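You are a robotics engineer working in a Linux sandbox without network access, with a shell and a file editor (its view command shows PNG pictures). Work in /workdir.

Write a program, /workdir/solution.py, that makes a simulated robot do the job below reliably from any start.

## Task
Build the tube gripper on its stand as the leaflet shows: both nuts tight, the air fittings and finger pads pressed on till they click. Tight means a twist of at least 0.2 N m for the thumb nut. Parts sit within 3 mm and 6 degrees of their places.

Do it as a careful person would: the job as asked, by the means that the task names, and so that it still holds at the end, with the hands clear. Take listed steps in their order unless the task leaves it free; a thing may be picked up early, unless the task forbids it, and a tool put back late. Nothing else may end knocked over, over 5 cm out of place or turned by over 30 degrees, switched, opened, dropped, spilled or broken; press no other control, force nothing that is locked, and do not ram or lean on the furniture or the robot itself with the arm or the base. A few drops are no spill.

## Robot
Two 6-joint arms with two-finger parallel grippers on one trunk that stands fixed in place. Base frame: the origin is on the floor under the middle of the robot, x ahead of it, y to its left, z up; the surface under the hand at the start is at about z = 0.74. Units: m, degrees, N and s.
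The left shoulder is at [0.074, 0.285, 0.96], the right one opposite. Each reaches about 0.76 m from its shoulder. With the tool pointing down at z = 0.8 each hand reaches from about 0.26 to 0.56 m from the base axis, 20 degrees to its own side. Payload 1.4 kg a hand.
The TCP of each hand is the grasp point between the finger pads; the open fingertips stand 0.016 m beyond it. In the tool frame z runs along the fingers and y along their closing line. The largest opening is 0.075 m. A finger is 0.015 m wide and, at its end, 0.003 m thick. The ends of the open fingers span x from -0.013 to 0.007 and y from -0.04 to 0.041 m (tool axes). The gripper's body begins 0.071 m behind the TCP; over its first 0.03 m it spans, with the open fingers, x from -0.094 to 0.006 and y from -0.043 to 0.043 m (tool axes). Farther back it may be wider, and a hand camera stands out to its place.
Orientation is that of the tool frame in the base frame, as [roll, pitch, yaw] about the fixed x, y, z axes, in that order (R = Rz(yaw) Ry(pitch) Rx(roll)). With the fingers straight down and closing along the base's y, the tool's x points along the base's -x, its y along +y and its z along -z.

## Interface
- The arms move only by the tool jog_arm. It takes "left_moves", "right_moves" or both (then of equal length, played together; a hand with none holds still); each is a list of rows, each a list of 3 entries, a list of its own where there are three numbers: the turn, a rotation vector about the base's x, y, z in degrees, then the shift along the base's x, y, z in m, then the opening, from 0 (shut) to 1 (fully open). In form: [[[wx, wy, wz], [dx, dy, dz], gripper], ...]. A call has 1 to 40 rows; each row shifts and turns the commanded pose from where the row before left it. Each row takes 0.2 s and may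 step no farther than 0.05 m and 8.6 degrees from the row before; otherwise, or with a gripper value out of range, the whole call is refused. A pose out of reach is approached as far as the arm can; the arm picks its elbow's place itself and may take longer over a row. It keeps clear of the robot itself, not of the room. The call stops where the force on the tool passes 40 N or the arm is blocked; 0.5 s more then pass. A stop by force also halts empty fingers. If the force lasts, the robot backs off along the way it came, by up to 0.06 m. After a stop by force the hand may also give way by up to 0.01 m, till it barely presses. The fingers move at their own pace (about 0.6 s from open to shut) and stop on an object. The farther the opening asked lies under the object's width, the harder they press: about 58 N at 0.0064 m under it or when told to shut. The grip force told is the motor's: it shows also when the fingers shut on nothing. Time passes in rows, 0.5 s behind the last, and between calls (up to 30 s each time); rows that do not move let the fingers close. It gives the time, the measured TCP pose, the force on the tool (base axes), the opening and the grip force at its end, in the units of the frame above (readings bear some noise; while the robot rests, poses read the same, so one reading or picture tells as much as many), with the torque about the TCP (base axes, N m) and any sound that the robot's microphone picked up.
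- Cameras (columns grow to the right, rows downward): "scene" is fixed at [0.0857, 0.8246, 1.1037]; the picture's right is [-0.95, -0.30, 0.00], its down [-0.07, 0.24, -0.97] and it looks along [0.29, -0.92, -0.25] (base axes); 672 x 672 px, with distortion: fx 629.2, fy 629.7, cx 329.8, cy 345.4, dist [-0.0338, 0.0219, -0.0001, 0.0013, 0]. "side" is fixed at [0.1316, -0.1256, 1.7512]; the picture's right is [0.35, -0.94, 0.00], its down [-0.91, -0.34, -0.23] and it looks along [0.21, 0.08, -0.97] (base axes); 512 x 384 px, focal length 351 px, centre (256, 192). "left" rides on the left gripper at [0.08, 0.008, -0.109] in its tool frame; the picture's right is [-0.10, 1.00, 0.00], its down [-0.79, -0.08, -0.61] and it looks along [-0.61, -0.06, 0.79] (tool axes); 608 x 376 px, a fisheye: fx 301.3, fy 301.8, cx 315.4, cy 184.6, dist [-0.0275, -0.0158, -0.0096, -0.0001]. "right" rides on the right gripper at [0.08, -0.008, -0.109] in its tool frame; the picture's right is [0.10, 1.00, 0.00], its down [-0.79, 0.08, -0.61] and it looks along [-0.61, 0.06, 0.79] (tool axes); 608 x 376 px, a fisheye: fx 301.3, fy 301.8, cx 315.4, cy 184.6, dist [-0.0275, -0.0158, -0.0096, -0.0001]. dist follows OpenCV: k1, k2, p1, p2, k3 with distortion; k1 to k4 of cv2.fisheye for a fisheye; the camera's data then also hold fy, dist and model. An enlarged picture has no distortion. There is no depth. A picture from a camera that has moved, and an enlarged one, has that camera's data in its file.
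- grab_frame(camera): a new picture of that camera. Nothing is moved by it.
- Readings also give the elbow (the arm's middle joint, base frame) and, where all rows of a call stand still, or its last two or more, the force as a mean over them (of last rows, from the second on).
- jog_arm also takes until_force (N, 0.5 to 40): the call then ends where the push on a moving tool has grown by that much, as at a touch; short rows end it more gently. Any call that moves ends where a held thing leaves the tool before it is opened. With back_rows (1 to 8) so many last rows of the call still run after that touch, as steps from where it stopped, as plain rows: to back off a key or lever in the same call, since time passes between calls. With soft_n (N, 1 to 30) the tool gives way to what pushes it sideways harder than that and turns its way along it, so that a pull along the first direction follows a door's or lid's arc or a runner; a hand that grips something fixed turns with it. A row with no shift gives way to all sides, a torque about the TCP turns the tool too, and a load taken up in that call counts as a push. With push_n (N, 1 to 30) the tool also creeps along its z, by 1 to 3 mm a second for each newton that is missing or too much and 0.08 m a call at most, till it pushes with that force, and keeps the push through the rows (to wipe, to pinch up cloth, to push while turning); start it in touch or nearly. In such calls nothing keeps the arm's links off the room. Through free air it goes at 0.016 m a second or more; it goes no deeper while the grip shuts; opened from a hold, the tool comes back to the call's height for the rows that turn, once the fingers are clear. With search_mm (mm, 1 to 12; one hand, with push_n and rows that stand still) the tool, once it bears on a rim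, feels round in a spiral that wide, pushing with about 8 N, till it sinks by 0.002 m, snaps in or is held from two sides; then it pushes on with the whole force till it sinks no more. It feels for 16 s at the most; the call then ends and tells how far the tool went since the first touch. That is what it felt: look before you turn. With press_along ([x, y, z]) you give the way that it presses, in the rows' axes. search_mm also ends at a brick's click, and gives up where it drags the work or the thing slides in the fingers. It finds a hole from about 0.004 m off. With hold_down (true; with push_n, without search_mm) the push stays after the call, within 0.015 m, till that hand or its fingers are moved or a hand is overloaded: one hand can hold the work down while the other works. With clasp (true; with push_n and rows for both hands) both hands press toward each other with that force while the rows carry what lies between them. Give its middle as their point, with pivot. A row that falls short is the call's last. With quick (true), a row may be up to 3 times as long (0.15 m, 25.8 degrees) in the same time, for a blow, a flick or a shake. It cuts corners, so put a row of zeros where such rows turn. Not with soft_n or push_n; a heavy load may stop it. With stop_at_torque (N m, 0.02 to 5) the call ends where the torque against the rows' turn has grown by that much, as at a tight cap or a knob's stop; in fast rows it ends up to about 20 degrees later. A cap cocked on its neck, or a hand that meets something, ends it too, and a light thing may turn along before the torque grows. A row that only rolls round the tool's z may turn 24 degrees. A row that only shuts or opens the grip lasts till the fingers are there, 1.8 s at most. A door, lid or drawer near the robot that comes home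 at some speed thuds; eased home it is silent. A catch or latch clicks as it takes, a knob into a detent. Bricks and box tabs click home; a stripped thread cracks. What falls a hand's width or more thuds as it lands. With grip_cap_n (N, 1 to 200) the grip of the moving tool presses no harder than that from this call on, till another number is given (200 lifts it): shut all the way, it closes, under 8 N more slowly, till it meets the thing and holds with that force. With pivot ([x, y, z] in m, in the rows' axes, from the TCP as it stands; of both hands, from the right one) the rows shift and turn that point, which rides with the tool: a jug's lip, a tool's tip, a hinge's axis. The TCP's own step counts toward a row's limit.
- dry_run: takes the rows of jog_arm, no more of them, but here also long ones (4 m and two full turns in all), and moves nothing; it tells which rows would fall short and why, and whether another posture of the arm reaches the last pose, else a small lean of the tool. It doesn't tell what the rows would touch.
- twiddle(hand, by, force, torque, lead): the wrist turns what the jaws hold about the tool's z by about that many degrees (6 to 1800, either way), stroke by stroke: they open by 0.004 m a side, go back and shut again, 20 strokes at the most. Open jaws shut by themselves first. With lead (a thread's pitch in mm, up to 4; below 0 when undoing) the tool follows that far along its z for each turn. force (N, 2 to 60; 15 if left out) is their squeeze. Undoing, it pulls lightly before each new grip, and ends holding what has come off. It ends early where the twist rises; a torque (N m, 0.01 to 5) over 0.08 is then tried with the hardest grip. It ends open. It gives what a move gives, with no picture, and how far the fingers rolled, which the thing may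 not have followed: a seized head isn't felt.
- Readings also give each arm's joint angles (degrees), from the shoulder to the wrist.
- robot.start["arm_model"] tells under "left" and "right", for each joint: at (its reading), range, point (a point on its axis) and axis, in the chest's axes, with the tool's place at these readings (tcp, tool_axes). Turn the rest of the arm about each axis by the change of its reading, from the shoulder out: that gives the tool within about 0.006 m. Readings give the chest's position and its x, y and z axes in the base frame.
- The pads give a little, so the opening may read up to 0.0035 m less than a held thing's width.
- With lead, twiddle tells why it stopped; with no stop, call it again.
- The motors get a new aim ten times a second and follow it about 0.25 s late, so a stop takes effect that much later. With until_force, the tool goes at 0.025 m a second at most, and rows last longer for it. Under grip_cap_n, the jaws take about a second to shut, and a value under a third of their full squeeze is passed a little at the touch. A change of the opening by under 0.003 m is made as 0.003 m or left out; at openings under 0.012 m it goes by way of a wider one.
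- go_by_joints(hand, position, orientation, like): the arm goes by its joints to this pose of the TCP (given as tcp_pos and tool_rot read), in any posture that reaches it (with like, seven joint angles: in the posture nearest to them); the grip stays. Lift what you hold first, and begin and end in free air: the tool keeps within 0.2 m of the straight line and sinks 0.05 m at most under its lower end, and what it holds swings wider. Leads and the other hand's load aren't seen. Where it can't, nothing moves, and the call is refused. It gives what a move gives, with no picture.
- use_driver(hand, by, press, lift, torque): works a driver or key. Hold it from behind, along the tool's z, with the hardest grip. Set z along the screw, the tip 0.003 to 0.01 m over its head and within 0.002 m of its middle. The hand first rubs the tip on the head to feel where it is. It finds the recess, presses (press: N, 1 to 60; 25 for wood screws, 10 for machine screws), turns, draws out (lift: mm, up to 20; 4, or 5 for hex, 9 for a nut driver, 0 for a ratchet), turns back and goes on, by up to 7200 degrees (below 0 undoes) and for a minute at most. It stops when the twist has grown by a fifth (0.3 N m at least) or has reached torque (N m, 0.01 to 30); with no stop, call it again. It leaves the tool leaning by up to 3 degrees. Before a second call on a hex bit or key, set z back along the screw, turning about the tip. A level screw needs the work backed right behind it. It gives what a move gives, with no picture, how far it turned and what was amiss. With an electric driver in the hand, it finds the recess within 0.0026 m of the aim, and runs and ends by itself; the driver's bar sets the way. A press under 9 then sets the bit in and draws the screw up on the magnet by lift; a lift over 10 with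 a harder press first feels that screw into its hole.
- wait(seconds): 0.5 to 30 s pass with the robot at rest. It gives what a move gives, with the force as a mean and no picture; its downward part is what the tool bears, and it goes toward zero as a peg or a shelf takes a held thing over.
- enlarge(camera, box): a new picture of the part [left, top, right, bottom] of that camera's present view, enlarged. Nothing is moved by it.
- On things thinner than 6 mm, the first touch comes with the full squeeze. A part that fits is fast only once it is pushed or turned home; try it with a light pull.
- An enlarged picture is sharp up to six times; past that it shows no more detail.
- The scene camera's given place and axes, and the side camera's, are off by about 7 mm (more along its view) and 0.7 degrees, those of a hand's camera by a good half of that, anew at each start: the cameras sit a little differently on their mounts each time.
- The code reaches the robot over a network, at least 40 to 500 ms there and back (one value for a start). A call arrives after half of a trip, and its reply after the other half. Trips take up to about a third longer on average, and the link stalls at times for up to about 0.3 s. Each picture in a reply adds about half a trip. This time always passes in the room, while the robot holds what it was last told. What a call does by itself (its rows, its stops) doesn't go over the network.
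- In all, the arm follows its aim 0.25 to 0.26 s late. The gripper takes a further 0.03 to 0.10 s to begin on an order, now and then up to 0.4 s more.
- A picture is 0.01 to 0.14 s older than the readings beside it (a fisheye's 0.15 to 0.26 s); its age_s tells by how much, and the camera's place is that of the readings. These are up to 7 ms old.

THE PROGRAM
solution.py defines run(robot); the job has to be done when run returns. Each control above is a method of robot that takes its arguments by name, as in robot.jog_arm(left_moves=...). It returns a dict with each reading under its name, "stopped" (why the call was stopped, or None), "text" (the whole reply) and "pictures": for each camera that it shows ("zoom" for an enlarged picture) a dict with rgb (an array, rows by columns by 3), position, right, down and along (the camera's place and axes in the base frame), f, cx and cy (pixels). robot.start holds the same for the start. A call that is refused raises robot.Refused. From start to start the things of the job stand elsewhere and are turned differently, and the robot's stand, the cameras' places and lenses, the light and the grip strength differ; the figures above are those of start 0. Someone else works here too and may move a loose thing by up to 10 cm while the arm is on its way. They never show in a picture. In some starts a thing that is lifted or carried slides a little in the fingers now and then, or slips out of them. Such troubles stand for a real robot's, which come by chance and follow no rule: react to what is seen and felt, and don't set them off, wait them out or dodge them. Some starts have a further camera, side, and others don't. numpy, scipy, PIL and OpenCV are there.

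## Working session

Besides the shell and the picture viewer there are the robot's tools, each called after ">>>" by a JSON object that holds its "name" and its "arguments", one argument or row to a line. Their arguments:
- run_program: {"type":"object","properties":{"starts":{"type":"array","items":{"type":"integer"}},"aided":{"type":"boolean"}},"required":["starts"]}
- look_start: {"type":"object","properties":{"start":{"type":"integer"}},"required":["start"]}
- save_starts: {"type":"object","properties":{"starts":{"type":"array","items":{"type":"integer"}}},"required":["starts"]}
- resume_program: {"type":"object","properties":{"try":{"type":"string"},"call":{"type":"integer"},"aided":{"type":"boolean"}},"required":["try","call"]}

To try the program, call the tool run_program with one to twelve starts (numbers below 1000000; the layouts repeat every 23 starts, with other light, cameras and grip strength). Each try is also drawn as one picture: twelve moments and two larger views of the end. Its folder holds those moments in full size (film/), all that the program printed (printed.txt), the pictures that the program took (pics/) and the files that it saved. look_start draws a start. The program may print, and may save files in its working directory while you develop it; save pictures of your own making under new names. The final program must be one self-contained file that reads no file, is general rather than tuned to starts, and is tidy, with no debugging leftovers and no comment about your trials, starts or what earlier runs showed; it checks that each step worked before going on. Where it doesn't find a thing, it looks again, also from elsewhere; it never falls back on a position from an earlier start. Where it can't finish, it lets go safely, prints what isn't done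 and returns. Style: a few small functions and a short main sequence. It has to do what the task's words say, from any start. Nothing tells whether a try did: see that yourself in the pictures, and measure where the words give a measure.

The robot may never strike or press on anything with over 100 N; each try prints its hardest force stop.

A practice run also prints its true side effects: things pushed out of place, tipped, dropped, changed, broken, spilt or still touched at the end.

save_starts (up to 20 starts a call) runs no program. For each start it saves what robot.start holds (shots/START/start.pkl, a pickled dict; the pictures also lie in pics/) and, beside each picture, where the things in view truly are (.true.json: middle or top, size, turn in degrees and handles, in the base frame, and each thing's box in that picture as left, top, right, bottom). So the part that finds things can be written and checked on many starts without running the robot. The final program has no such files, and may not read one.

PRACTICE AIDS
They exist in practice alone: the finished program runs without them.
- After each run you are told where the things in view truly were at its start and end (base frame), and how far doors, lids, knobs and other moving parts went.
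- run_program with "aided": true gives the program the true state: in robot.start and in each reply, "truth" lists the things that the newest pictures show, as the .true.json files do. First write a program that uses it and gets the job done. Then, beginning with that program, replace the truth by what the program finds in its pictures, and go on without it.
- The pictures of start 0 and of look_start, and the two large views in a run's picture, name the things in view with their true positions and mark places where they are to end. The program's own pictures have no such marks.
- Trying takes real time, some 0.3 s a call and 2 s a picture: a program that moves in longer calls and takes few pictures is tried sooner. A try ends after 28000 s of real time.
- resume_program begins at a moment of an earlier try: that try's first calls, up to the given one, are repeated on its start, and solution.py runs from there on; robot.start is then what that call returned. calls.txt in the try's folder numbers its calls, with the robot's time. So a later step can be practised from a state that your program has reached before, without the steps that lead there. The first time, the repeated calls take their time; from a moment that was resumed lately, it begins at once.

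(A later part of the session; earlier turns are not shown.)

```bash
cd /workdir && cat src/j_hand.py dev/devlog.py dev/mh.py dev/m8.py
```

```text
# ---------------------------------------------------------------- picking and placing

def observe(bench, arm, thing, reach=8):
    """Corrects a thing's pose from where the arm is."""
    view = arm.shoot(thing.middle(), 0.85 * thing.shape.radius + reach + 4)
    built = thing in bench.assembly
    fit = match(view, thing, bench.without(thing), reach, spread([0.4, 0.4, 1], [3, 3, 2]) if built else spread(3, 4))
    if fit.support < 0.85 * KINDS[thing.kind].support or fit.colour < 0.3:
        raise Trouble(f"the {thing.kind} is not where it was")
    bench.put(thing, fit.T)
    if not built:
        seat(bench, thing, view)


def feel_hold(arm, needed=0.3):
    """Corrects how the load sits between the fingers, if the match has the needed support. Gives that support."""
    thing = arm.load
    view = arm.shoot(thing.middle(), thing.shape.radius + 5)
    about_tool = gap(arm.hold, at(z=10) @ nudge(np.eye(6) / 1e3) @ at(z=-10) @ arm.hold) * 1e3
    cov = about_tool.T @ spread([1.5, 5, 1.5], [2.5, 0.5, 2.5]) @ about_tool
    fit = match(view, thing, (), 6, cov)
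    if fit.support > needed:
        arm.hold, thing.T = inv(view.tool) @ fit.T, fit.T
    return fit.support


def hover(arm, T, rise):
    """The joint pose that far above a tool pose, or as high as the arm gets."""
    q = arm.reach(at(z=np.linspace(rise, min(rise, RISE), 5)) @ T)
    return q[np.argmax(leeway(q) > 2)]


def pick(bench, thing, move):
    arm = move.arm
    rise = max(RISE, place(thing.T, thing.shape.corners)[:, 2].max() + 35 - (thing.T @ move.grip)[2, 3])
    bench.travel(arm, hover(arm, thing.T @ move.grip, rise), move.opening)
    observe(bench, arm, thing)
    T = thing.T @ move.grip
    arm.settle(at(z=min(rise, RISE) - 15) @ T, 1.5)
    arm.settle(T, 1, 3)
    if norm((arm.tool(arm.q) - T)[:3, 3]) > 3.5:
        raise Trouble(f"the fingers do not get down beside the {thing.kind}")
    arm.drive(0)
    if abs(arm.width + 1.6 - move.width) > 2.5:
        raise Trouble(f"the fingers missed the {thing.kind}")
    arm.load, arm.hold = thing, inv(arm.tool(arm.q)) @ thing.T
    arm.hold[1, 3] = inv(move.grip)[1, 3]
    arm.glide(arm.tool(hover(arm, T, rise)))
    arm.clarity = feel_hold(arm)


def release(arm, opening):
    """Lets go where the tool is, and rises."""
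    arm.load = None
    arm.relax()
    arm.drive(arm.q, arm.q, opening)
    arm.glide(arm.tool(hover(arm, arm.tool(arm.q), RISE)))


def put_down(bench, move):
    arm = move.arm
    T = move.T @ inv(arm.hold)
    bench.travel(arm, hover(arm, T, RISE))
    arm.settle(at(z=6) @ T, 2)
    arm.glide(at(z=-2) @ T, 4, -1.5 * Z)
    release(arm, move.release)


def fetch(bench, thing, goals, rise, leaning=30):
    """Gets a thing into a grip that suits one of the goals, putting it down on the way if need be."""
    for _ in range(5):
        move = plan(bench, thing, goals, rise, leaning)
        pick(bench, thing, move)
        if move.final:
            return move
        put_down(bench, move)
    raise Trouble(f"the {thing.kind} does not come into a suitable grip")



# ======== DEV
import pickle,time,os,sys,traceback,zlib
np.set_printoptions(suppress=True,precision=2,linewidth=190)
NAME={'gripper stand':'stand','dowel pin':'dowel','spacer plate':'spacer','gripper body':'body','thumb nut':'nut','jaw sensor':'sensor','red air fitting':'red fitting','blue air fitting':'blue fitting','gripper finger':'finger','finger pad':'pad'}
class Log:
    def __init__(s,robot): s.r=robot; s.start=robot.start; s.n=0; s.t=0; s.Refused=robot.Refused; s.f=open('log.pkl','wb'); s.truth={}; s.note('start',{},robot.start)
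    def note(s,n,k,r):
        s.t=r.get('time',s.t); s.last=r
        for t in r.get('truth',[]):
            if 'size' in t: s.truth[t['name'],tuple(t['centre'])]=t
        pickle.dump((n,k,{a:b for a,b in r.items() if a!='pictures'}),s.f); s.f.flush()
    def __getattr__(s,n):
        if n.startswith('__'): raise AttributeError(n)
        def f(**k):
            r=getattr(s.r,n)(**k); s.n+=1; s.note(n,k,r)
            for l in r.get('text','').split('\n'):
                if n not in('enlarge','grab_frame') and l and not l.startswith(('time','left','right','chest','truth','stops so')): P('   >',l[:200])
            return r
        return f
R=None
LOGF=open('log.txt','w')
def P(*a): print(f'[{R.n+BASE} {R.t:.0f}s c{time.process_time():.0f}]',*a,flush=True,file=LOGF)
def state(b):
    return dict(arms=[{k:(b.things.index(v) if k=='load' and v else v) for k,v in a.__dict__.items() if k!='robot'} for a in b.arms],things=[dict(t.__dict__) for t in b.things],assembly=[b.things.index(t) for t in b.assembly])
def restore(b,S):
    b.things=[]
    for d in S['things']: t=Thing(d['kind'],d['T']); t.__dict__.update(d); b.things.append(t)
    b.assembly=[b.things[i] for i in S['assembly']]
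    for a,d in zip(b.arms,S['arms']):
        a.adrift=False; a.__dict__.update(d); a.told=frames(a.base,d['aim'])[-1] if 'aim' in d else a.told; a.__dict__.pop('aim',0); a.load=b.things[a.load] if a.load else None
def check(b,name):
    os.makedirs('ck',exist_ok=True); pickle.dump(state(b),open(f'ck/{R.n+BASE}.pkl','wb')); P('CHECK',name,R.n+BASE)
BASE=0
_shoot=Arm.shoot
NV=[0]
def shoot(self,point,radius):
    v=_shoot(self,point,radius); NV[0]+=1; v.id=NV[0]; os.makedirs('v',exist_ok=True); p=R.last['pictures']['zoom']
    cv2.imwrite(f'v/{v.id}.png',p['rgb'][:,:,::-1]); pickle.dump(dict(pic={k:x for k,x in p.items() if k!='rgb'},side=self.side,q=self.q,width=self.width,n=R.n,point=point,radius=radius,state=state(BENCH[0])),open(f'v/{v.id}.pkl','wb')); return v
Arm.shoot=shoot
BENCH=[None]
def snap(view,things,name,others=()):
    im=np.uint8(view.rgb.clip(0,255)).copy()
    for t,col in zip(things,[(0,255,0),(255,0,255),(0,255,255)]*9):
        for x,y in outline(view,t.shape,t.T,planes_of(o for o in list(things)+list(others) if o is not t))[1].round().astype(int): im[y,x]=col
    os.makedirs('s',exist_ok=True); cv2.imwrite(f's/{view.id:03d}_{name.replace(" ","")}.jpg',im[:,:,::-1],[1,92])
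_inspect=inspect
_look=look
def look(*a,**k): LAST[0]=_look(*a,**k); return LAST[0]
LAST=[None]
def inspect(b,t):
    p=t.middle(); ok=_inspect(b,t); f=match(LAST[0],t,b.without(t),2,spread(2,1)); snap(LAST[0],[t],t.kind+('' if ok else '_NO'))
    P('inspect',t.kind,ok,'v',LAST[0].id,t.middle().round(1),'moved',norm(t.middle()-p).round(1),'tilt',angle(t.T[:3,2],Z).round(),'sup %.2f col %.2f doubt %.2f'%(f.support,f.colour,doubt(LAST[0],t,b.without(t)))); return ok
def begin(robot,resume=None):
    global R,BASE
    R=Log(robot)
    if resume: R.start=pickle.load(open('/workdir/shots/0/start.pkl','rb'))
    b=Bench(R); BENCH[0]=b
    if resume:
        BASE=int(resume.split('/')[-1][:-4]); restore(b,pickle.load(open(resume,'rb')))
    return b
_match=match
def match(view,thing,others,reach,cov):
    f=_match(view,thing,others,reach,cov); LASTFIT[:]=[view,f]; return f
LASTFIT=[]
def wrapfit(name):
    g=globals()[name]
    def h(*A,**k):
        b=BENCH[0]; arm,a=(A[0],()) if name=='feel_hold' else (A[1],A[2:])
        t=a[0] if a else arm.load; T0=t.T if a else arm.hold
        try: return g(*A,**k)
        finally:
            v,f=LASTFIT; snap(v,[Thing(t.kind,f.T)],name[:3]+'_'+t.kind,b.without(t) if a else ()); T1=t.T if a else arm.hold
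            P(' ',name,t.kind,'v',v.id,'sup %.2f col %.2f'%(f.support,f.colour),'turn',gap(T0,T1)[:3].round(1),'shift',(t.middle(T1)-t.middle(T0)).round(1),'sd',np.sqrt(np.diag(f.cov)).round(2))
    globals()[name]=h
wrapfit('observe'); wrapfit('feel_hold')
_plan=plan
def plan(b,t,*a,**k):
    m=_plan(b,t,*a,**k); P('plan',t.kind,m.arm.side,'w',m.width,'open',m.opening,m.release,'tilt',angle((t.T@m.grip)[:3,2],-Z).round(),angle((m.T@m.grip)[:3,2],-Z).round(),'q',m.arm.reach(t.T@m.grip).round(),m.arm.reach(m.T@m.grip).round(),'final' if m.final else ('stage',m.T[:3,3].round(),angle(m.T[:3,2],Z).round())); return m

def lag(a): return (joints(a.base,a.told)-a.q).round(1)
_anchor=Arm.anchor
def anchor(a):
    e=lag(a); _anchor(a); P('anchor before',e,'after',lag(a))
Arm.anchor=anchor
def report(arm,tag,target):
    d=gap(target,arm.load.T); P('   ',tag,'part-goal turn',d[:3].round(1),'shift',d[3:].round(1),'F',R.last.get(arm.side+'_ft_force'),'w',round(arm.width,1))
def approach(b,move,host,travel):
    arm=move.arm; seat_=inv(host.T)@move.T; at_=lambda h:host.T@seat_@at(z=h)@inv(arm.hold)
    b.travel(arm,hover(arm,at_(travel),20)); observe(b,arm,host); feel_hold(arm,.85*arm.clarity)
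    arm.settle(at_(travel+7),1.5); observe(b,arm,host,3)
    arm.settle(at_(travel+2),.5); report(arm,'above',host.T@seat_); return at_,host.T@seat_
def search(arm,push,mm=4):
    r=arm.read(arm.robot.jog_arm(**{arm.side+'_moves':[[[0,0,0],[0,0,0],0]]*2},push_n=push,search_mm=mm,press_along=[0,0,-1])); P('search',r['stopped']); arm.take_over(); P('aim-q',arm.aim-arm.q); arm.drive(arm.command(arm.q)); P('F after',R.wait(seconds=1)[arm.side+'_ft_force'])

def upright(m):
    if m.T[2,2]<0:
        f=FLIP[m.arm.load.kind]; m=m._replace(T=m.T@f); m.arm.hold=m.arm.hold@f; m.arm.load.T=m.arm.load.T@f
    return m
FLIP={'dowel':at(z=32)@spin(Y,180),'finger':at(z=34)@spin(Y,180),'spacer':at(z=12.3)@spin(Y,180)}
def get(b,t,g,rise,lean=30): return upright(fetch(b,t,[g]+([g@FLIP[t.kind]] if t.kind in FLIP else []),rise,lean))
def done(b,arm,m,goal):
    t=arm.load; release(arm,m.release); t.T=goal; v=arm.shoot(t.middle(),t.shape.radius+10); f=match(v,t,b.without(t),5,spread(1,[1.5,1.5,3])); snap(v,[Thing(t.kind,f.T)],'done_'+t.kind,b.without(t))
    P('done',t.kind,'v',v.id,'sup %.2f'%f.support,gap(goal,f.T).round(1)); b.assembly.append(t); check(b,t.kind)
def tug(b,side,head,length,lift):
    stand=b.one('stand'); p=place(stand.T,np.array([[62.*side,0,22]]))[0]; d=spin(Z,head)[:3,0]; rel=b.relief(); opts=[]
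    for arm,dev,tilt,flip in itertools.product(b.arms,range(-60,61,15),(30,40,50,60),(0,180)):
        T=at(*p)@downward(head+180+dev,tilt)@spin(Z,flip)@at(z=-8); Ts=np.array([T,at(z=35)@T,at(*d*length)@T]); q=arm.reach(Ts)
        if leeway(q).min()>8 and rel.clears(Ts[:1],22,4).all():
            F=14*d+lift*Z; s=arm.strain(q[0],p,F,np.zeros(3))
            if leeway(q[0]+s)>0: opts.append((norm((arm.tool(q[0]+s)-T)[:3,3])+2*abs(s).max(),arm,T,dev,tilt,flip,s))
    c,arm,T,*info=min(opts,key=lambda o:o[0]); P('tug',arm.side,round(c),info,arm.reach(T).round())
    rel_=inv(stand.T)@T; b.travel(arm,arm.reach(at(z=35)@T),22); observe(b,arm,stand); T=stand.T@rel_; arm.settle(at(z=18)@T,1.5); arm.settle(T,1,2); arm.drive(0); P('w',arm.width)
    T=arm.tool(arm.q); goal=at(*d*length)@T; F=4; T0=stand.T
    for i in range(25):
        now=arm.tool(arm.q); way=(goal-now)[:3,3]*[1,1,0]
        if norm(way)<8 or way@d<0: break
        nxt=at(*-way+unit(way)*8)@goal
        arm.drive(arm.command(arm.reach(nxt),F*unit(way)+min(lift,2*F)*Z),pace=20); mv=(arm.tool(arm.q)-now)[:3,3]
        P(i,'F',F,'moved',mv.round(1),'dz',round(arm.tool(arm.q)[2,3]-T[2,3],1),'lag',lag(arm),'read',R.last[arm.side+'_ft_force'],'w',round(arm.width,1))
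        F=min(24,F+(2 if mv@unit(way)<6 else -1 if mv@unit(way)>14 else 0))
    now=arm.tool(arm.q); end=at(*(now-T)[:2,3])@T; arm.drive(arm.command(arm.reach(end)),pace=15); arm.goal=arm.reach(end); P('unloaded',(arm.tool(arm.q)-end)[:3,3]); release(arm,22)
    v=look(b,end[:3,3]+(stand.middle()-p),150,330); stand.T=spot_stand([v],[]); g=gap(T0,stand.T); P('stud moved',(inv(T0)@at(*(end-T)[:3,3])@T0)[:3,3].round(),'side',side,'stand',g.round(1)); check(b,'tug')
def run(robot):
    b=begin(robot,'/workdir/runs/028_start4/ck/183.pkl')
    try:
        tug(b,-1,115,80,12); tug(b,1,-120,60,12); tug(b,-1,140,70,8)
    except Trouble as e: P('TROUBLE',e)
```

```bash
cd /workdir && cat runs/029_start4/log.txt | cut -c1-220; ls runs/029_start4; cat dev/s7.py; cat dev/lay.py; cat dev/m4.py dev/m5.py dev/m6.py
```

```text
[183 266s c1] tug left 73 [0, 50, 0, array([ 3.86, -4.08, -1.22,  3.12, -2.38,  0.  ])] [-20.  66.  54.  22.  33.  33.]
[187 277s c1]   observe stand v 1 sup 0.44 col 0.81 turn [-0.1  0.4 -0.1] shift [ 1.1 -0.6  2.5] sd [0.15 0.17 0.16 0.2  0.18 0.2 ]
[193 282s c1] w 5.3
[194 284s c1] 0 F 4 moved [1.9 2.5 2.9] dz 2.9 lag [ 1.3 -3.4 -0.1 -1.4  1.1  1. ] read [19.4, -8.3, -9.4] w 5.4
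[195 285s c1] 1 F 6 moved [ 0.8  1.  -0.5] dz 2.4 lag [ 2.  -4.8 -1.2 -1.8  1.6  1.1] read [-12.2, -2.0, -10.4] w 5.4
[196 286s c1] 2 F 8 moved [-0.3  0.9 -0.4] dz 2.0 lag [ 2.5 -4.5 -1.3  0.   1.   1.1] read [-10.8, -3.1, -9.8] w 5.4
[197 286s c1] 3 F 10 moved [ 0.2  0.7 -0.1] dz 1.9 lag [ 3.  -4.5 -0.7  1.5  0.4  1.2] read [-6.0, -5.9, -10.1] w 5.3
[198 287s c1] 4 F 12 moved [-0.5  4.7  0.1] dz 2.0 lag [ 3.2 -4.3  0.1  1.8 -0.7  0.2] read [2.8, -8.2, -8.7] w 5.3
[199 288s c1] 5 F 14 moved [ 0.1  2.9 -0.6] dz 1.4 lag [ 3.7 -4.2  0.3  4.6 -1.2  0.5] read [5.8, -12.5, -9.1] w 5.3
[200 289s c1] 6 F 16 moved [-0.8  1.6 -0.6] dz 0.8 lag [ 4.2 -4.1  0.5  6.6 -1.8  0.4] read [0.8, -11.9, -10.6] w 5.3
[201 290s c2] 7 F 18 moved [-0.2  2.2  1. ] dz 1.8 lag [ 4.6 -3.4  0.   9.3 -2.1  0.6] read [25.6, -19.0, -14.7] w 5.3
[202 291s c2] 8 F 20 moved [ 0.2  1.6 -0.7] dz 1.1 lag [ 5.  -3.6  0.9 10.9 -2.6  0.5] read [17.3, -19.8, -11.6] w 5.3
[203 292s c2] 9 F 22 moved [-0.3  1.4 -0.8] dz 0.2 lag [ 5.4 -3.6  1.5 12.6 -3.1  0.3] read [0.8, -16.5, -11.9] w 5.3
[204 293s c2] 10 F 24 moved [-0.3  1.5 -0. ] dz 0.2 lag [ 5.8 -3.3  1.7 14.7 -3.7  0.3] read [3.8, -18.3, -4.8] w 5.3
[205 294s c2] 11 F 24 moved [0.2 0.7 1. ] dz 1.3 lag [ 5.7 -3.2  1.6 15.2 -3.5  0.3] read [18.2, -21.1, -6.4] w 5.3
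[206 295s c2] 12 F 24 moved [0.1 0.6 0.4] dz 1.6 lag [ 5.6 -3.2  1.7 15.4 -3.8  0.1] read [17.8, -22.5, -11.1] w 5.3
[207 295s c2] 13 F 24 moved [0.  0.4 0. ] dz 1.7 lag [ 5.5 -3.1  1.5 15.6 -3.6  0.1] read [18.7, -21.3, -11.6] w 5.3
[208 296s c2] 14 F 24 moved [-0.2  0.3 -0.1] dz 1.6 lag [ 5.6 -3.1  1.4 15.7 -3.3  0.1] read [18.3, -21.2, -12.0] w 5.3
[209 297s c2]    > stopped in row 1 (left hand): the force on the tool passed its limit at 40 N (the readings are from after the stop); the commanded pose is now the measured one
[209 297s c2] TROUBLE the left arm stopped: stopped in row 1 (left hand): the force on the tool passed its limit at 40 N (the readings are from after the stop); the commanded pose is now the measured one
calls.txt
film
film.png
log.pkl
log.txt
pics
printed.txt
s
solution.py
v
exec(open('/workdir/dev/p1.py').read().split("if __name__")[0])
sys.path.insert(0,'/workdir/dev'); from lay import things
b=Bench(FR())
ST=[('dowel',at(-36,10.8,-12),40),('dowel',at(36,10.8,-12),40),('spacer',at(),55),('body',at(z=12),45),('nut',at(-62,0,18.8),35),('nut',at(62,0,18.8),35),('sensor',at(-16,31.2,42),45),('sensor',at(16,31.2,42),45),('red fitting',at(-16,-40,48),35),('blue fitting',at(16,-40,48),35),('finger',at(-18,0,88),62),('finger',at(18,0,88),62),('pad',at(-18,0,122),30),('pad',at(18,0,122),30)]
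def arcs(rel,seat_):
    A=np.arange(0,720,4.); best=(0,0,0)
    for arm,lean in itertools.product(b.arms,range(-70,71,10)):
        T=seat_@spin(Z,A)@at(0,0,10.5)@spin(Y,180-lean)@at(0,0,-8)
        ok=(leeway(arm.reach(T))>3)&(leeway(arm.reach(at(z=25)@T))>2)
        ok[ok]=rel.clears(T[ok],34,4)
        runs=[len(list(g)) for k,g in itertools.groupby(ok) if k]
        if runs and 4*max(runs)/(1+(lean/50)**2)>best[0]: best=(4*max(runs)/(1+(lean/50)**2),4*max(runs),lean)
    return best[1:]
def table(T):
    th=[Thing('stand',T),b.things[0]]; out=[]
    for k,rel_,rise in ST:
        rel=Relief(th,750); g=T@rel_; G=grips(k)[0]; best=None
        for arm in b.arms:
            c,v,_=rate(arm,rel,k,g[None],15,rise); i=c[0].argmin()
            if np.isfinite(c[0,i]) and (best is None or c[0,i]<best[0]): best=(c[0,i],angle((g@G[i,v[0,i]])[:3,2],-Z))
        out.append(k[:2]+(' --' if best is None else '%3d'%best[1])+(' %3d/%3d'%arcs(rel,g) if k=='nut' else ''))
        th.append(Thing(k,g))
    return ' '.join(out)
if __name__=='__main__':
  for s in range(20):
    t=[t for t in things(s) if t['name']=='gripper stand'][0]; T=at(t['centre'][0]*1000,t['centre'][1]*1000,781)@spin(Z,t['yaw'])@at(0,10.2,0)
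    print('%2d'%s,'%4d %4d %4d'%(T[0,3],T[1,3],t['yaw']),table(T))
import json,glob,numpy as np,cv2,sys
def things(s):
    out=[]
    for f in glob.glob(f'/workdir/shots/{s}/pics/*.true.json'):
        for t in json.load(open(f))['things']:
            if 'size' in t and 'centre' in t and not any(t['name']==u['name'] and t['centre']==u['centre'] for u in out): out.append(t)
    return out
COL={'stand':(90,90,90),'spacer':(200,80,0),'body':(160,160,160),'dowel':(255,0,255),'sensor':(0,200,200),'finger pad':(0,120,255),'gripper finger':(0,0,0),'nut':(0,150,150),'red':(0,0,255),'blue':(255,0,0),'board':(120,170,200)}
if __name__=='__main__':
  S=470; tiles=[]
  for s in range(20):
    im=np.full((300,470,3),255,np.uint8); P=lambda x,y:(int(275-y*S),int(385-x*S))
    for y in(.3,-.3): cv2.circle(im,P(.06,y),int(.5*S),(200,255,200),1)
    for t in sorted(things(s),key=lambda t:-t['size'][0]):
        c=[v for k,v in COL.items() if k in t['name']]; c=c[0] if c else (0,255,0)
        a=np.radians(t['yaw']); R=np.array([[np.cos(a),-np.sin(a)],[np.sin(a),np.cos(a)]])
        pts=np.array([P(*(R@(np.array(t['size'][:2])*k/2)+t['centre'][:2])) for k in([-1,-1],[1,-1],[1,1],[-1,1])])
        cv2.polylines(im,[pts],True,c,1 if t['size'][0]>.05 else 2)
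        if t['name'] in('gripper stand','gripper body'): cv2.line(im,tuple(pts[0]),tuple(pts[1]),(0,200,255),3)
        if t['tilt']>3: cv2.putText(im,str(t['tilt']),(pts[:,0].max()+2,pts[:,1].max()),0,.3,c)
    cv2.putText(im,f'{s} n={len(things(s))}',(3,14),0,.5,(0,0,0)); tiles.append(im)
  cv2.imwrite('/tmp/m.png',np.vstack([np.hstack(tiles[i:i+4]) for i in range(0,20,4)]))
def strokes(b,t,seat_):
    A=np.arange(0,720,4.); rel=b.relief(t); best=(0,)
    for arm,lean in itertools.product(b.arms,range(-50,51,10)):
        T=seat_@spin(Z,A)@at(0,0,10.5)@spin(Y,180-lean)@at(0,0,-8)
        ok=(leeway(arm.reach(T))>3)&(leeway(arm.reach(at(z=25)@T))>2)&rel.clears(T,34,4)
        runs=[list(g) for k,g in itertools.groupby(range(len(A)),ok.__getitem__) if k]
        if runs:
            r=max(runs,key=len); sc=4*len(r)/(1+(lean/50)**2)
            if sc>best[0]: best=(sc,arm,inv(seat_)@T[r[::-1]],lean)
    return best[1:]
def truth(name,near):
    R.grab_frame(camera='scene')
    c=[t for t in R.last['truth'] if t['name']==name and 'centre' in t]
    return min(c,key=lambda t:norm(np.array(t['centre'])*1000-near)) if c else None
def run(robot):
    b=begin(robot,'/workdir/runs/021_start0/ck/307.pkl')
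    try:
        stand=b.one('stand'); arm=b.arms[1]; t=arm.load; release(arm,40); t.T=stand.T@at(62,0,24); b.assembly.append(t)
        seat_=stand.T@at(62,0,18.8); arm,G,lean=strokes(b,t,seat_); P(arm.side,len(G)*4,lean); G=G[np.linspace(0,len(G)-1,len(G)//2+1).round().astype(int)]
        h=5.; tool=lambda g,h:stand.T@at(62,0,18.8+h)@g
        b.travel(arm,arm.reach(tool(G[0],30)),36); observe(b,arm,stand); arm.settle(tool(G[0],h),1); check(b,'ready')
        cmd=lambda g,h,F=0:arm.command(arm.reach(tool(g,h)),-F*Z)
        for k in range(44):
            arm.drive(cmd(G[0],h),20,20,*[cmd(g,h,3) for g in G]); d=gap(tool(G[-1],h),arm.tool(arm.q))
            P(k,'h',round(h,1),'err',d.round(1),'tq',R.last[arm.side+'_wrist_torque'],'F',R.last[arm.side+'_ft_force'],'lag',(arm.aim-arm.q).round(1),'w',round(arm.width,1))
            tight=abs(d[:3]).max()>3
            arm.drive(arm.q,36,*[cmd(g,h) for g in G[::-1]])
            if k%4==0 or tight:
                v=arm.shoot(t.middle(),25); f=match(v,t,b.without(t),3,spread(1,[3,3,3])); snap(v,[Thing(t.kind,f.T)],'nut',b.without(t)); d=gap(stand.T@at(62,0,18.8),f.T); P('seen',round(f.support,2),d,[(x['centre'],x['yaw']) for x in R.last.get('truth',[]) if x['name']=='thumb nut' and x['centre'][2]>.79])
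                tr=[(x['centre'],x['yaw']) for x in R.last.get('truth',[]) if x['name']=='thumb nut' and x['centre'][2]>.79]
                if tr: h=tr[0][0][2]*1000-807; t.T=stand.T@at(62,0,18.8+h)
            if tight: break
        check(b,'tight')
    except Trouble as e: P('TROUBLE',e)
def run(robot):
    b=begin(robot,'/workdir/runs/023_start0/ck/315.pkl')
    body=b.one('body'); arm=b.arms[1]; release(arm,36); arm.adrift=True; b.all('nut')[0].T=b.one('stand').T@at(62,0,25)
    for kind,i,rel,tr,Fs in(('sensor',0,at(16,31.2,28),26,(3,)),('finger',0,at(18,0,76),44,(3,6)),('pad',0,at(18,0,110),10,(3,6,10,14,18,24)),('red fitting',0,at(-16,-40,36),12,(3,6,10,14,18,24))):
      try:
        t=b.all(kind)[i]; m=get(b,t,body.T@rel,tr+20,40); arm=m.arm; at_,goal=approach(b,m,body,tr); check(b,'above')
        for dx,dy in((0,0),(1,0),(-1,0),(0,1),(0,-1),(2,0),(-2,0),(0,2),(0,-2)):
            o=at(dx,dy); arm.settle(o@at_(tr+2),.5); report(arm,('tap',dx,dy),goal)
            arm.glide(o@at_(tr-6),3,-2*Z); report(arm,'down',goal)
            if gap(goal,t.T)[5]<tr-3.5: break
        for F in Fs:
            arm.glide(at_(0),4,-F*Z); report(arm,F,goal)
        arm.glide(at_(max(0,gap(goal,t.T)[5])),4); report(arm,0,goal); check(b,'in')
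        done(b,arm,m,goal)
      except Trouble as e:
        P('TROUBLE',e); release(arm,40)
def tz(name,near):
    R.grab_frame(camera='scene'); c=[np.array(t['centre'])*1000 for t in R.last['truth'] if t['name']==name and 'centre' in t]
    c=[x for x in c if norm(x-near)<30]; P('      TRUE',c)
def run(robot):
    b=begin(robot,'/workdir/runs/025_start0/ck/517.pkl')
    body=b.one('body'); b.one('red fitting').T=body.T@at(-16,-40,41)
    for kind,name,i,rel,tr in(('pad','finger pad',0,at(18,0,110),10),('blue fitting','blue air fitting',0,at(16,-40,36),12)):
      try:
        t=b.all(kind)[i]; inspect(b,t); m=get(b,t,body.T@rel,tr+20,40); arm=m.arm; at_,goal=approach(b,m,body,tr+2); check(b,'above'); tz(name,t.middle())
        arm.glide(at_(tr-6),3,-2*Z); report(arm,'down',goal); tz(name,t.middle())
        h=gap(goal,t.T)[5]
        for d in (X,-X,Y,-Y): arm.glide(at(*8*d)@at_(h),4); report(arm,d,goal)
        arm.glide(at_(h))
        if kind=='pad':
          for F in (3,6,9,12,15,18,21,24):
            arm.drive(arm.command(arm.goal,-F*Z),pace=4); report(arm,F,goal)
            if 'heard' in R.last['text']: break
          tz(name,t.middle()); arm.glide(at_(0)); report(arm,0,goal)
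        done(b,arm,m,goal); tz(name,t.middle())
        if kind!='pad':
          t.T=goal@at(z=5); b.assembly.remove(t); m=plan(b,t,[goal],20,10); arm=m.arm; b.assembly.append(t)
          b.travel(arm,hover(arm,t.T@m.grip,40),m.opening); observe(b,arm,body)
          T=t.T@m.grip; arm.settle(at(z=20)@T,1.5); arm.settle(T,1,3); arm.drive(0); arm.load=t; arm.hold=inv(arm.tool(arm.q))@t.T; check(b,'held')
          for F in (6,10,13,16,19,22,25,28,31):
            arm.drive(arm.command(arm.goal,-F*Z),pace=4); report(arm,F,goal)
            if 'heard' in R.last['text']: break
          arm.glide(at(z=-5)@T); report(arm,0,goal); done(b,arm,m,goal)
      except Trouble as e:
        P('TROUBLE',e); release(arm,40)
```

```bash
cd /workdir && cat dev/cmp.py dev/p1.py dev/mont.py dev/lg.py dev/m7.py build.sh; ls shots; ls runs | tail -20; ls runs/029_start4/film | head -20
```

```text
exec(open('/workdir/dev/p1.py').read().split("if __name__")[0])
sys.path.insert(0,'/workdir/dev'); from lay import things; import glob,re
NAME={'gripper stand':'stand','dowel pin':'dowel','spacer plate':'spacer','gripper body':'body','thumb nut':'nut','jaw sensor':'sensor','red air fitting':'red fitting','blue air fitting':'blue fitting','gripper finger':'finger','finger pad':'pad'}
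def truth(s): return [(NAME[t['name']],np.array(t['centre'])*1000,t['tilt'],t['yaw']) for t in things(s%23) if t['name'] in NAME]
def lastck(run): return max(glob.glob(f'/workdir/runs/{run}/ck/*.pkl'),key=lambda f:int(f.split('/')[-1][:-4]))
def compare(b,s):
    tr=truth(s); st=[t for t in tr if t[0]=='stand'][0]; S=b.one('stand').T
    M=at(*st[1][:2],781)@spin(Z,st[3])@at(0,10.2,0)@inv(S); out=[]
    for k,c,tilt,yaw in tr:
        d=[(norm(place(M,t.middle()[None])[0]-c),t) for t in b.all(k)]
        if not d: out.append(f'MISSING {k} {c}'); continue
        e,t=min(d,key=lambda x:x[0]); tl=angle(t.T[:3,2],Z)
        if k in('dowel','finger','spacer'): tl=min(tl,180-tl); tilt=min(tilt,180-tilt)
        if e>8 or abs(tl-tilt)>8: out.append(f'{k} {c} off {e:.0f} tilt {tl:.0f}/{tilt}')
    return out
if __name__=='__main__':
  for d in sorted(glob.glob(f'/workdir/runs/{sys.argv[1]}_*'),key=lambda d:int(d.split('start')[1])):
    run=d.split('/')[-1]; s=int(run.split('start')[1]); f=lastck(run); b=restore(Bench(FR()),pickle.load(open(f,'rb'))); txt=open(d+'/log.txt').read()
    print(s,txt.strip().split('\n')[-1][:40],'refuted',re.findall(r'inspect (\w+)[ a-z]* False',txt),compare(b,s) if b.all('stand') else '')
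import sys,time; src=''.join(open(f'/workdir/src/{f}').read() for f in sorted(__import__('os').listdir('/workdir/src')) if f.endswith('.py')); exec(compile(src,'lib','exec'))
np.set_printoptions(suppress=True,precision=2,linewidth=190)
import pickle
class FR:
    def __init__(s,n=0): s.start=pickle.load(open(f'/workdir/shots/{n}/start.pkl','rb'))
def restore(b,S):
    b.things=[]
    for d in S['things']: t=Thing(d['kind'],d['T']); t.__dict__.update(d); b.things.append(t)
    b.assembly=[b.things[i] for i in S['assembly']]
    for a,d in zip(b.arms,S['arms']):
        a.__dict__.update(d); a.load=b.things[a.load] if a.load else None
    return b
def loadview(run,i,b=None):
    d=pickle.load(open(f'/workdir/runs/{run}/v/{i}.pkl','rb')); b=b or restore(Bench(FR()),d['state']); a=[a for a in b.arms if a.side==d['side']][0]; a.q,a.width=d['q'],d['width']
    raw=cv2.imread(f'/workdir/runs/{run}/v/{i}.png')[:,:,::-1]; v=View({**d['pic'],'rgb':raw},a); v.raw=np.ascontiguousarray(raw); v.id=i; v.d=d; return v,b
if __name__=='__main__':
    v,b=loadview('016_start0',40); stand=b.one('stand'); print([len(p) for p in hand_points(30)])
    for k,rel in(('spacer',at()),('body',at(z=12)),('red fitting',at(-16,-40,48)),('pad',at(18,0,122)),('nut',at(62,0,19))):
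        t0=time.time(); G=grips(k)[0]; t1=time.time(); t=b.all(k)[-1]; m=plan(b,t,[stand.T@rel],45)
        print(k,G.shape,round(t1-t0,1),round(time.time()-t1,1),m.arm.side,'w',m.width,'open',m.opening,m.release,'tilt',angle((t.T@m.grip)[:3,2],-Z).round(),angle((m.T@m.grip)[:3,2],-Z).round(),'q',m.arm.reach(t.T@m.grip).round(),m.arm.reach(m.T@m.grip).round(),m.final,m.T[:3,3])
import sys,cv2,numpy as np
def mont(ims,cols,size,out='/tmp/m.png',labels=None):
    t=[]
    for i,im in enumerate(ims):
        if isinstance(im,str): lab=im.split('/')[-1][:-4]; im=cv2.imread(im)
        else: lab=str(labels[i]) if labels else ''; im=np.ascontiguousarray(im[:,:,::-1])
        s=size/max(im.shape[:2]); im=cv2.resize(im,None,fx=s,fy=s,interpolation=cv2.INTER_AREA if s<1 else cv2.INTER_CUBIC)
        cv2.putText(im,lab,(3,14),0,0.45,(0,255,255),1); t.append(im)
    H=max(i.shape[0] for i in t); W=max(i.shape[1] for i in t)
    rows=-(-len(t)//cols); M=np.zeros((rows*H,cols*W,3),np.uint8)
    for k,im in enumerate(t): M[k//cols*H:k//cols*H+im.shape[0],k%cols*W:k%cols*W+im.shape[1]]=im
    cv2.imwrite(out,M)
if __name__=='__main__': mont(sys.argv[3:],int(sys.argv[1]),int(sys.argv[2]))
import sys,pickle,numpy as np
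def log(run):
    L=[]; f=open(f'/workdir/runs/{run}/log.pkl','rb')
    while 1:
        try: L.append(pickle.load(f))
        except EOFError: return L
if __name__=='__main__':
  L=log(sys.argv[1]); a,b=int(sys.argv[2]),int(sys.argv[3])
  for i,(n,k,r) in list(enumerate(L))[a:b+1]:
    if n=='enlarge': continue
    h=[s for s in('left','right') if s+'_moves' in k or k.get('hand')==s] or [H]; H=h=h[0]; m=k.get(h+'_moves',[])
    print(i,n[:4],h[0],len(m),(np.sum([x[1] for x in m],0)*1000).round(1) if m else '',(np.array(r[h+'_tcp_pos'])*1000).round(1),r[h+'_tool_rot'],'F',r[h+'_ft_force'],'w',round(r[h+'_width']*1000,1),r.get('stopped') or '',r.get('sound',''))
def run(robot):
    b=begin(robot)
    try:
        calibrate(b); check(b,'calibrated'); survey(b); check(b,'surveyed')
    except Trouble as e: P('TROUBLE',e); print('TROUBLE',e); check(b,'trouble')
#!/bin/bash
cd /workdir; cat src/*.py "$@" > solution.py; python -c "compile(open('solution.py').read(),'s','exec')"
0
1
10
11
12
13
14
15
16
17
18
19
2
3
4
5
6
7
8
9
017_start0
018_start0
019_start0
020_start0
021_start0
022_start0
023_start0
024_start0
025_start0
026_start0
027_start0
028_start1
028_start14
028_start17
028_start18
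028_start3
028_start4
028_start6
028_start9
029_start4
00_0s.png
01_17s.png
02_34s.png
03_54s.png
04_75s.png
05_95s.png
06_115s.png
07_141s.png
08_177s.png
09_211s.png
10_256s.png
11_297s.png
```

```bash
cd /workdir && python dev/lay.py && cp /tmp/m.png /tmp/lay.png; ls runs/029_start4/s; cat runs/029_start4/printed.txt | head -30
```

```text
001_obs_stand.jpg
```

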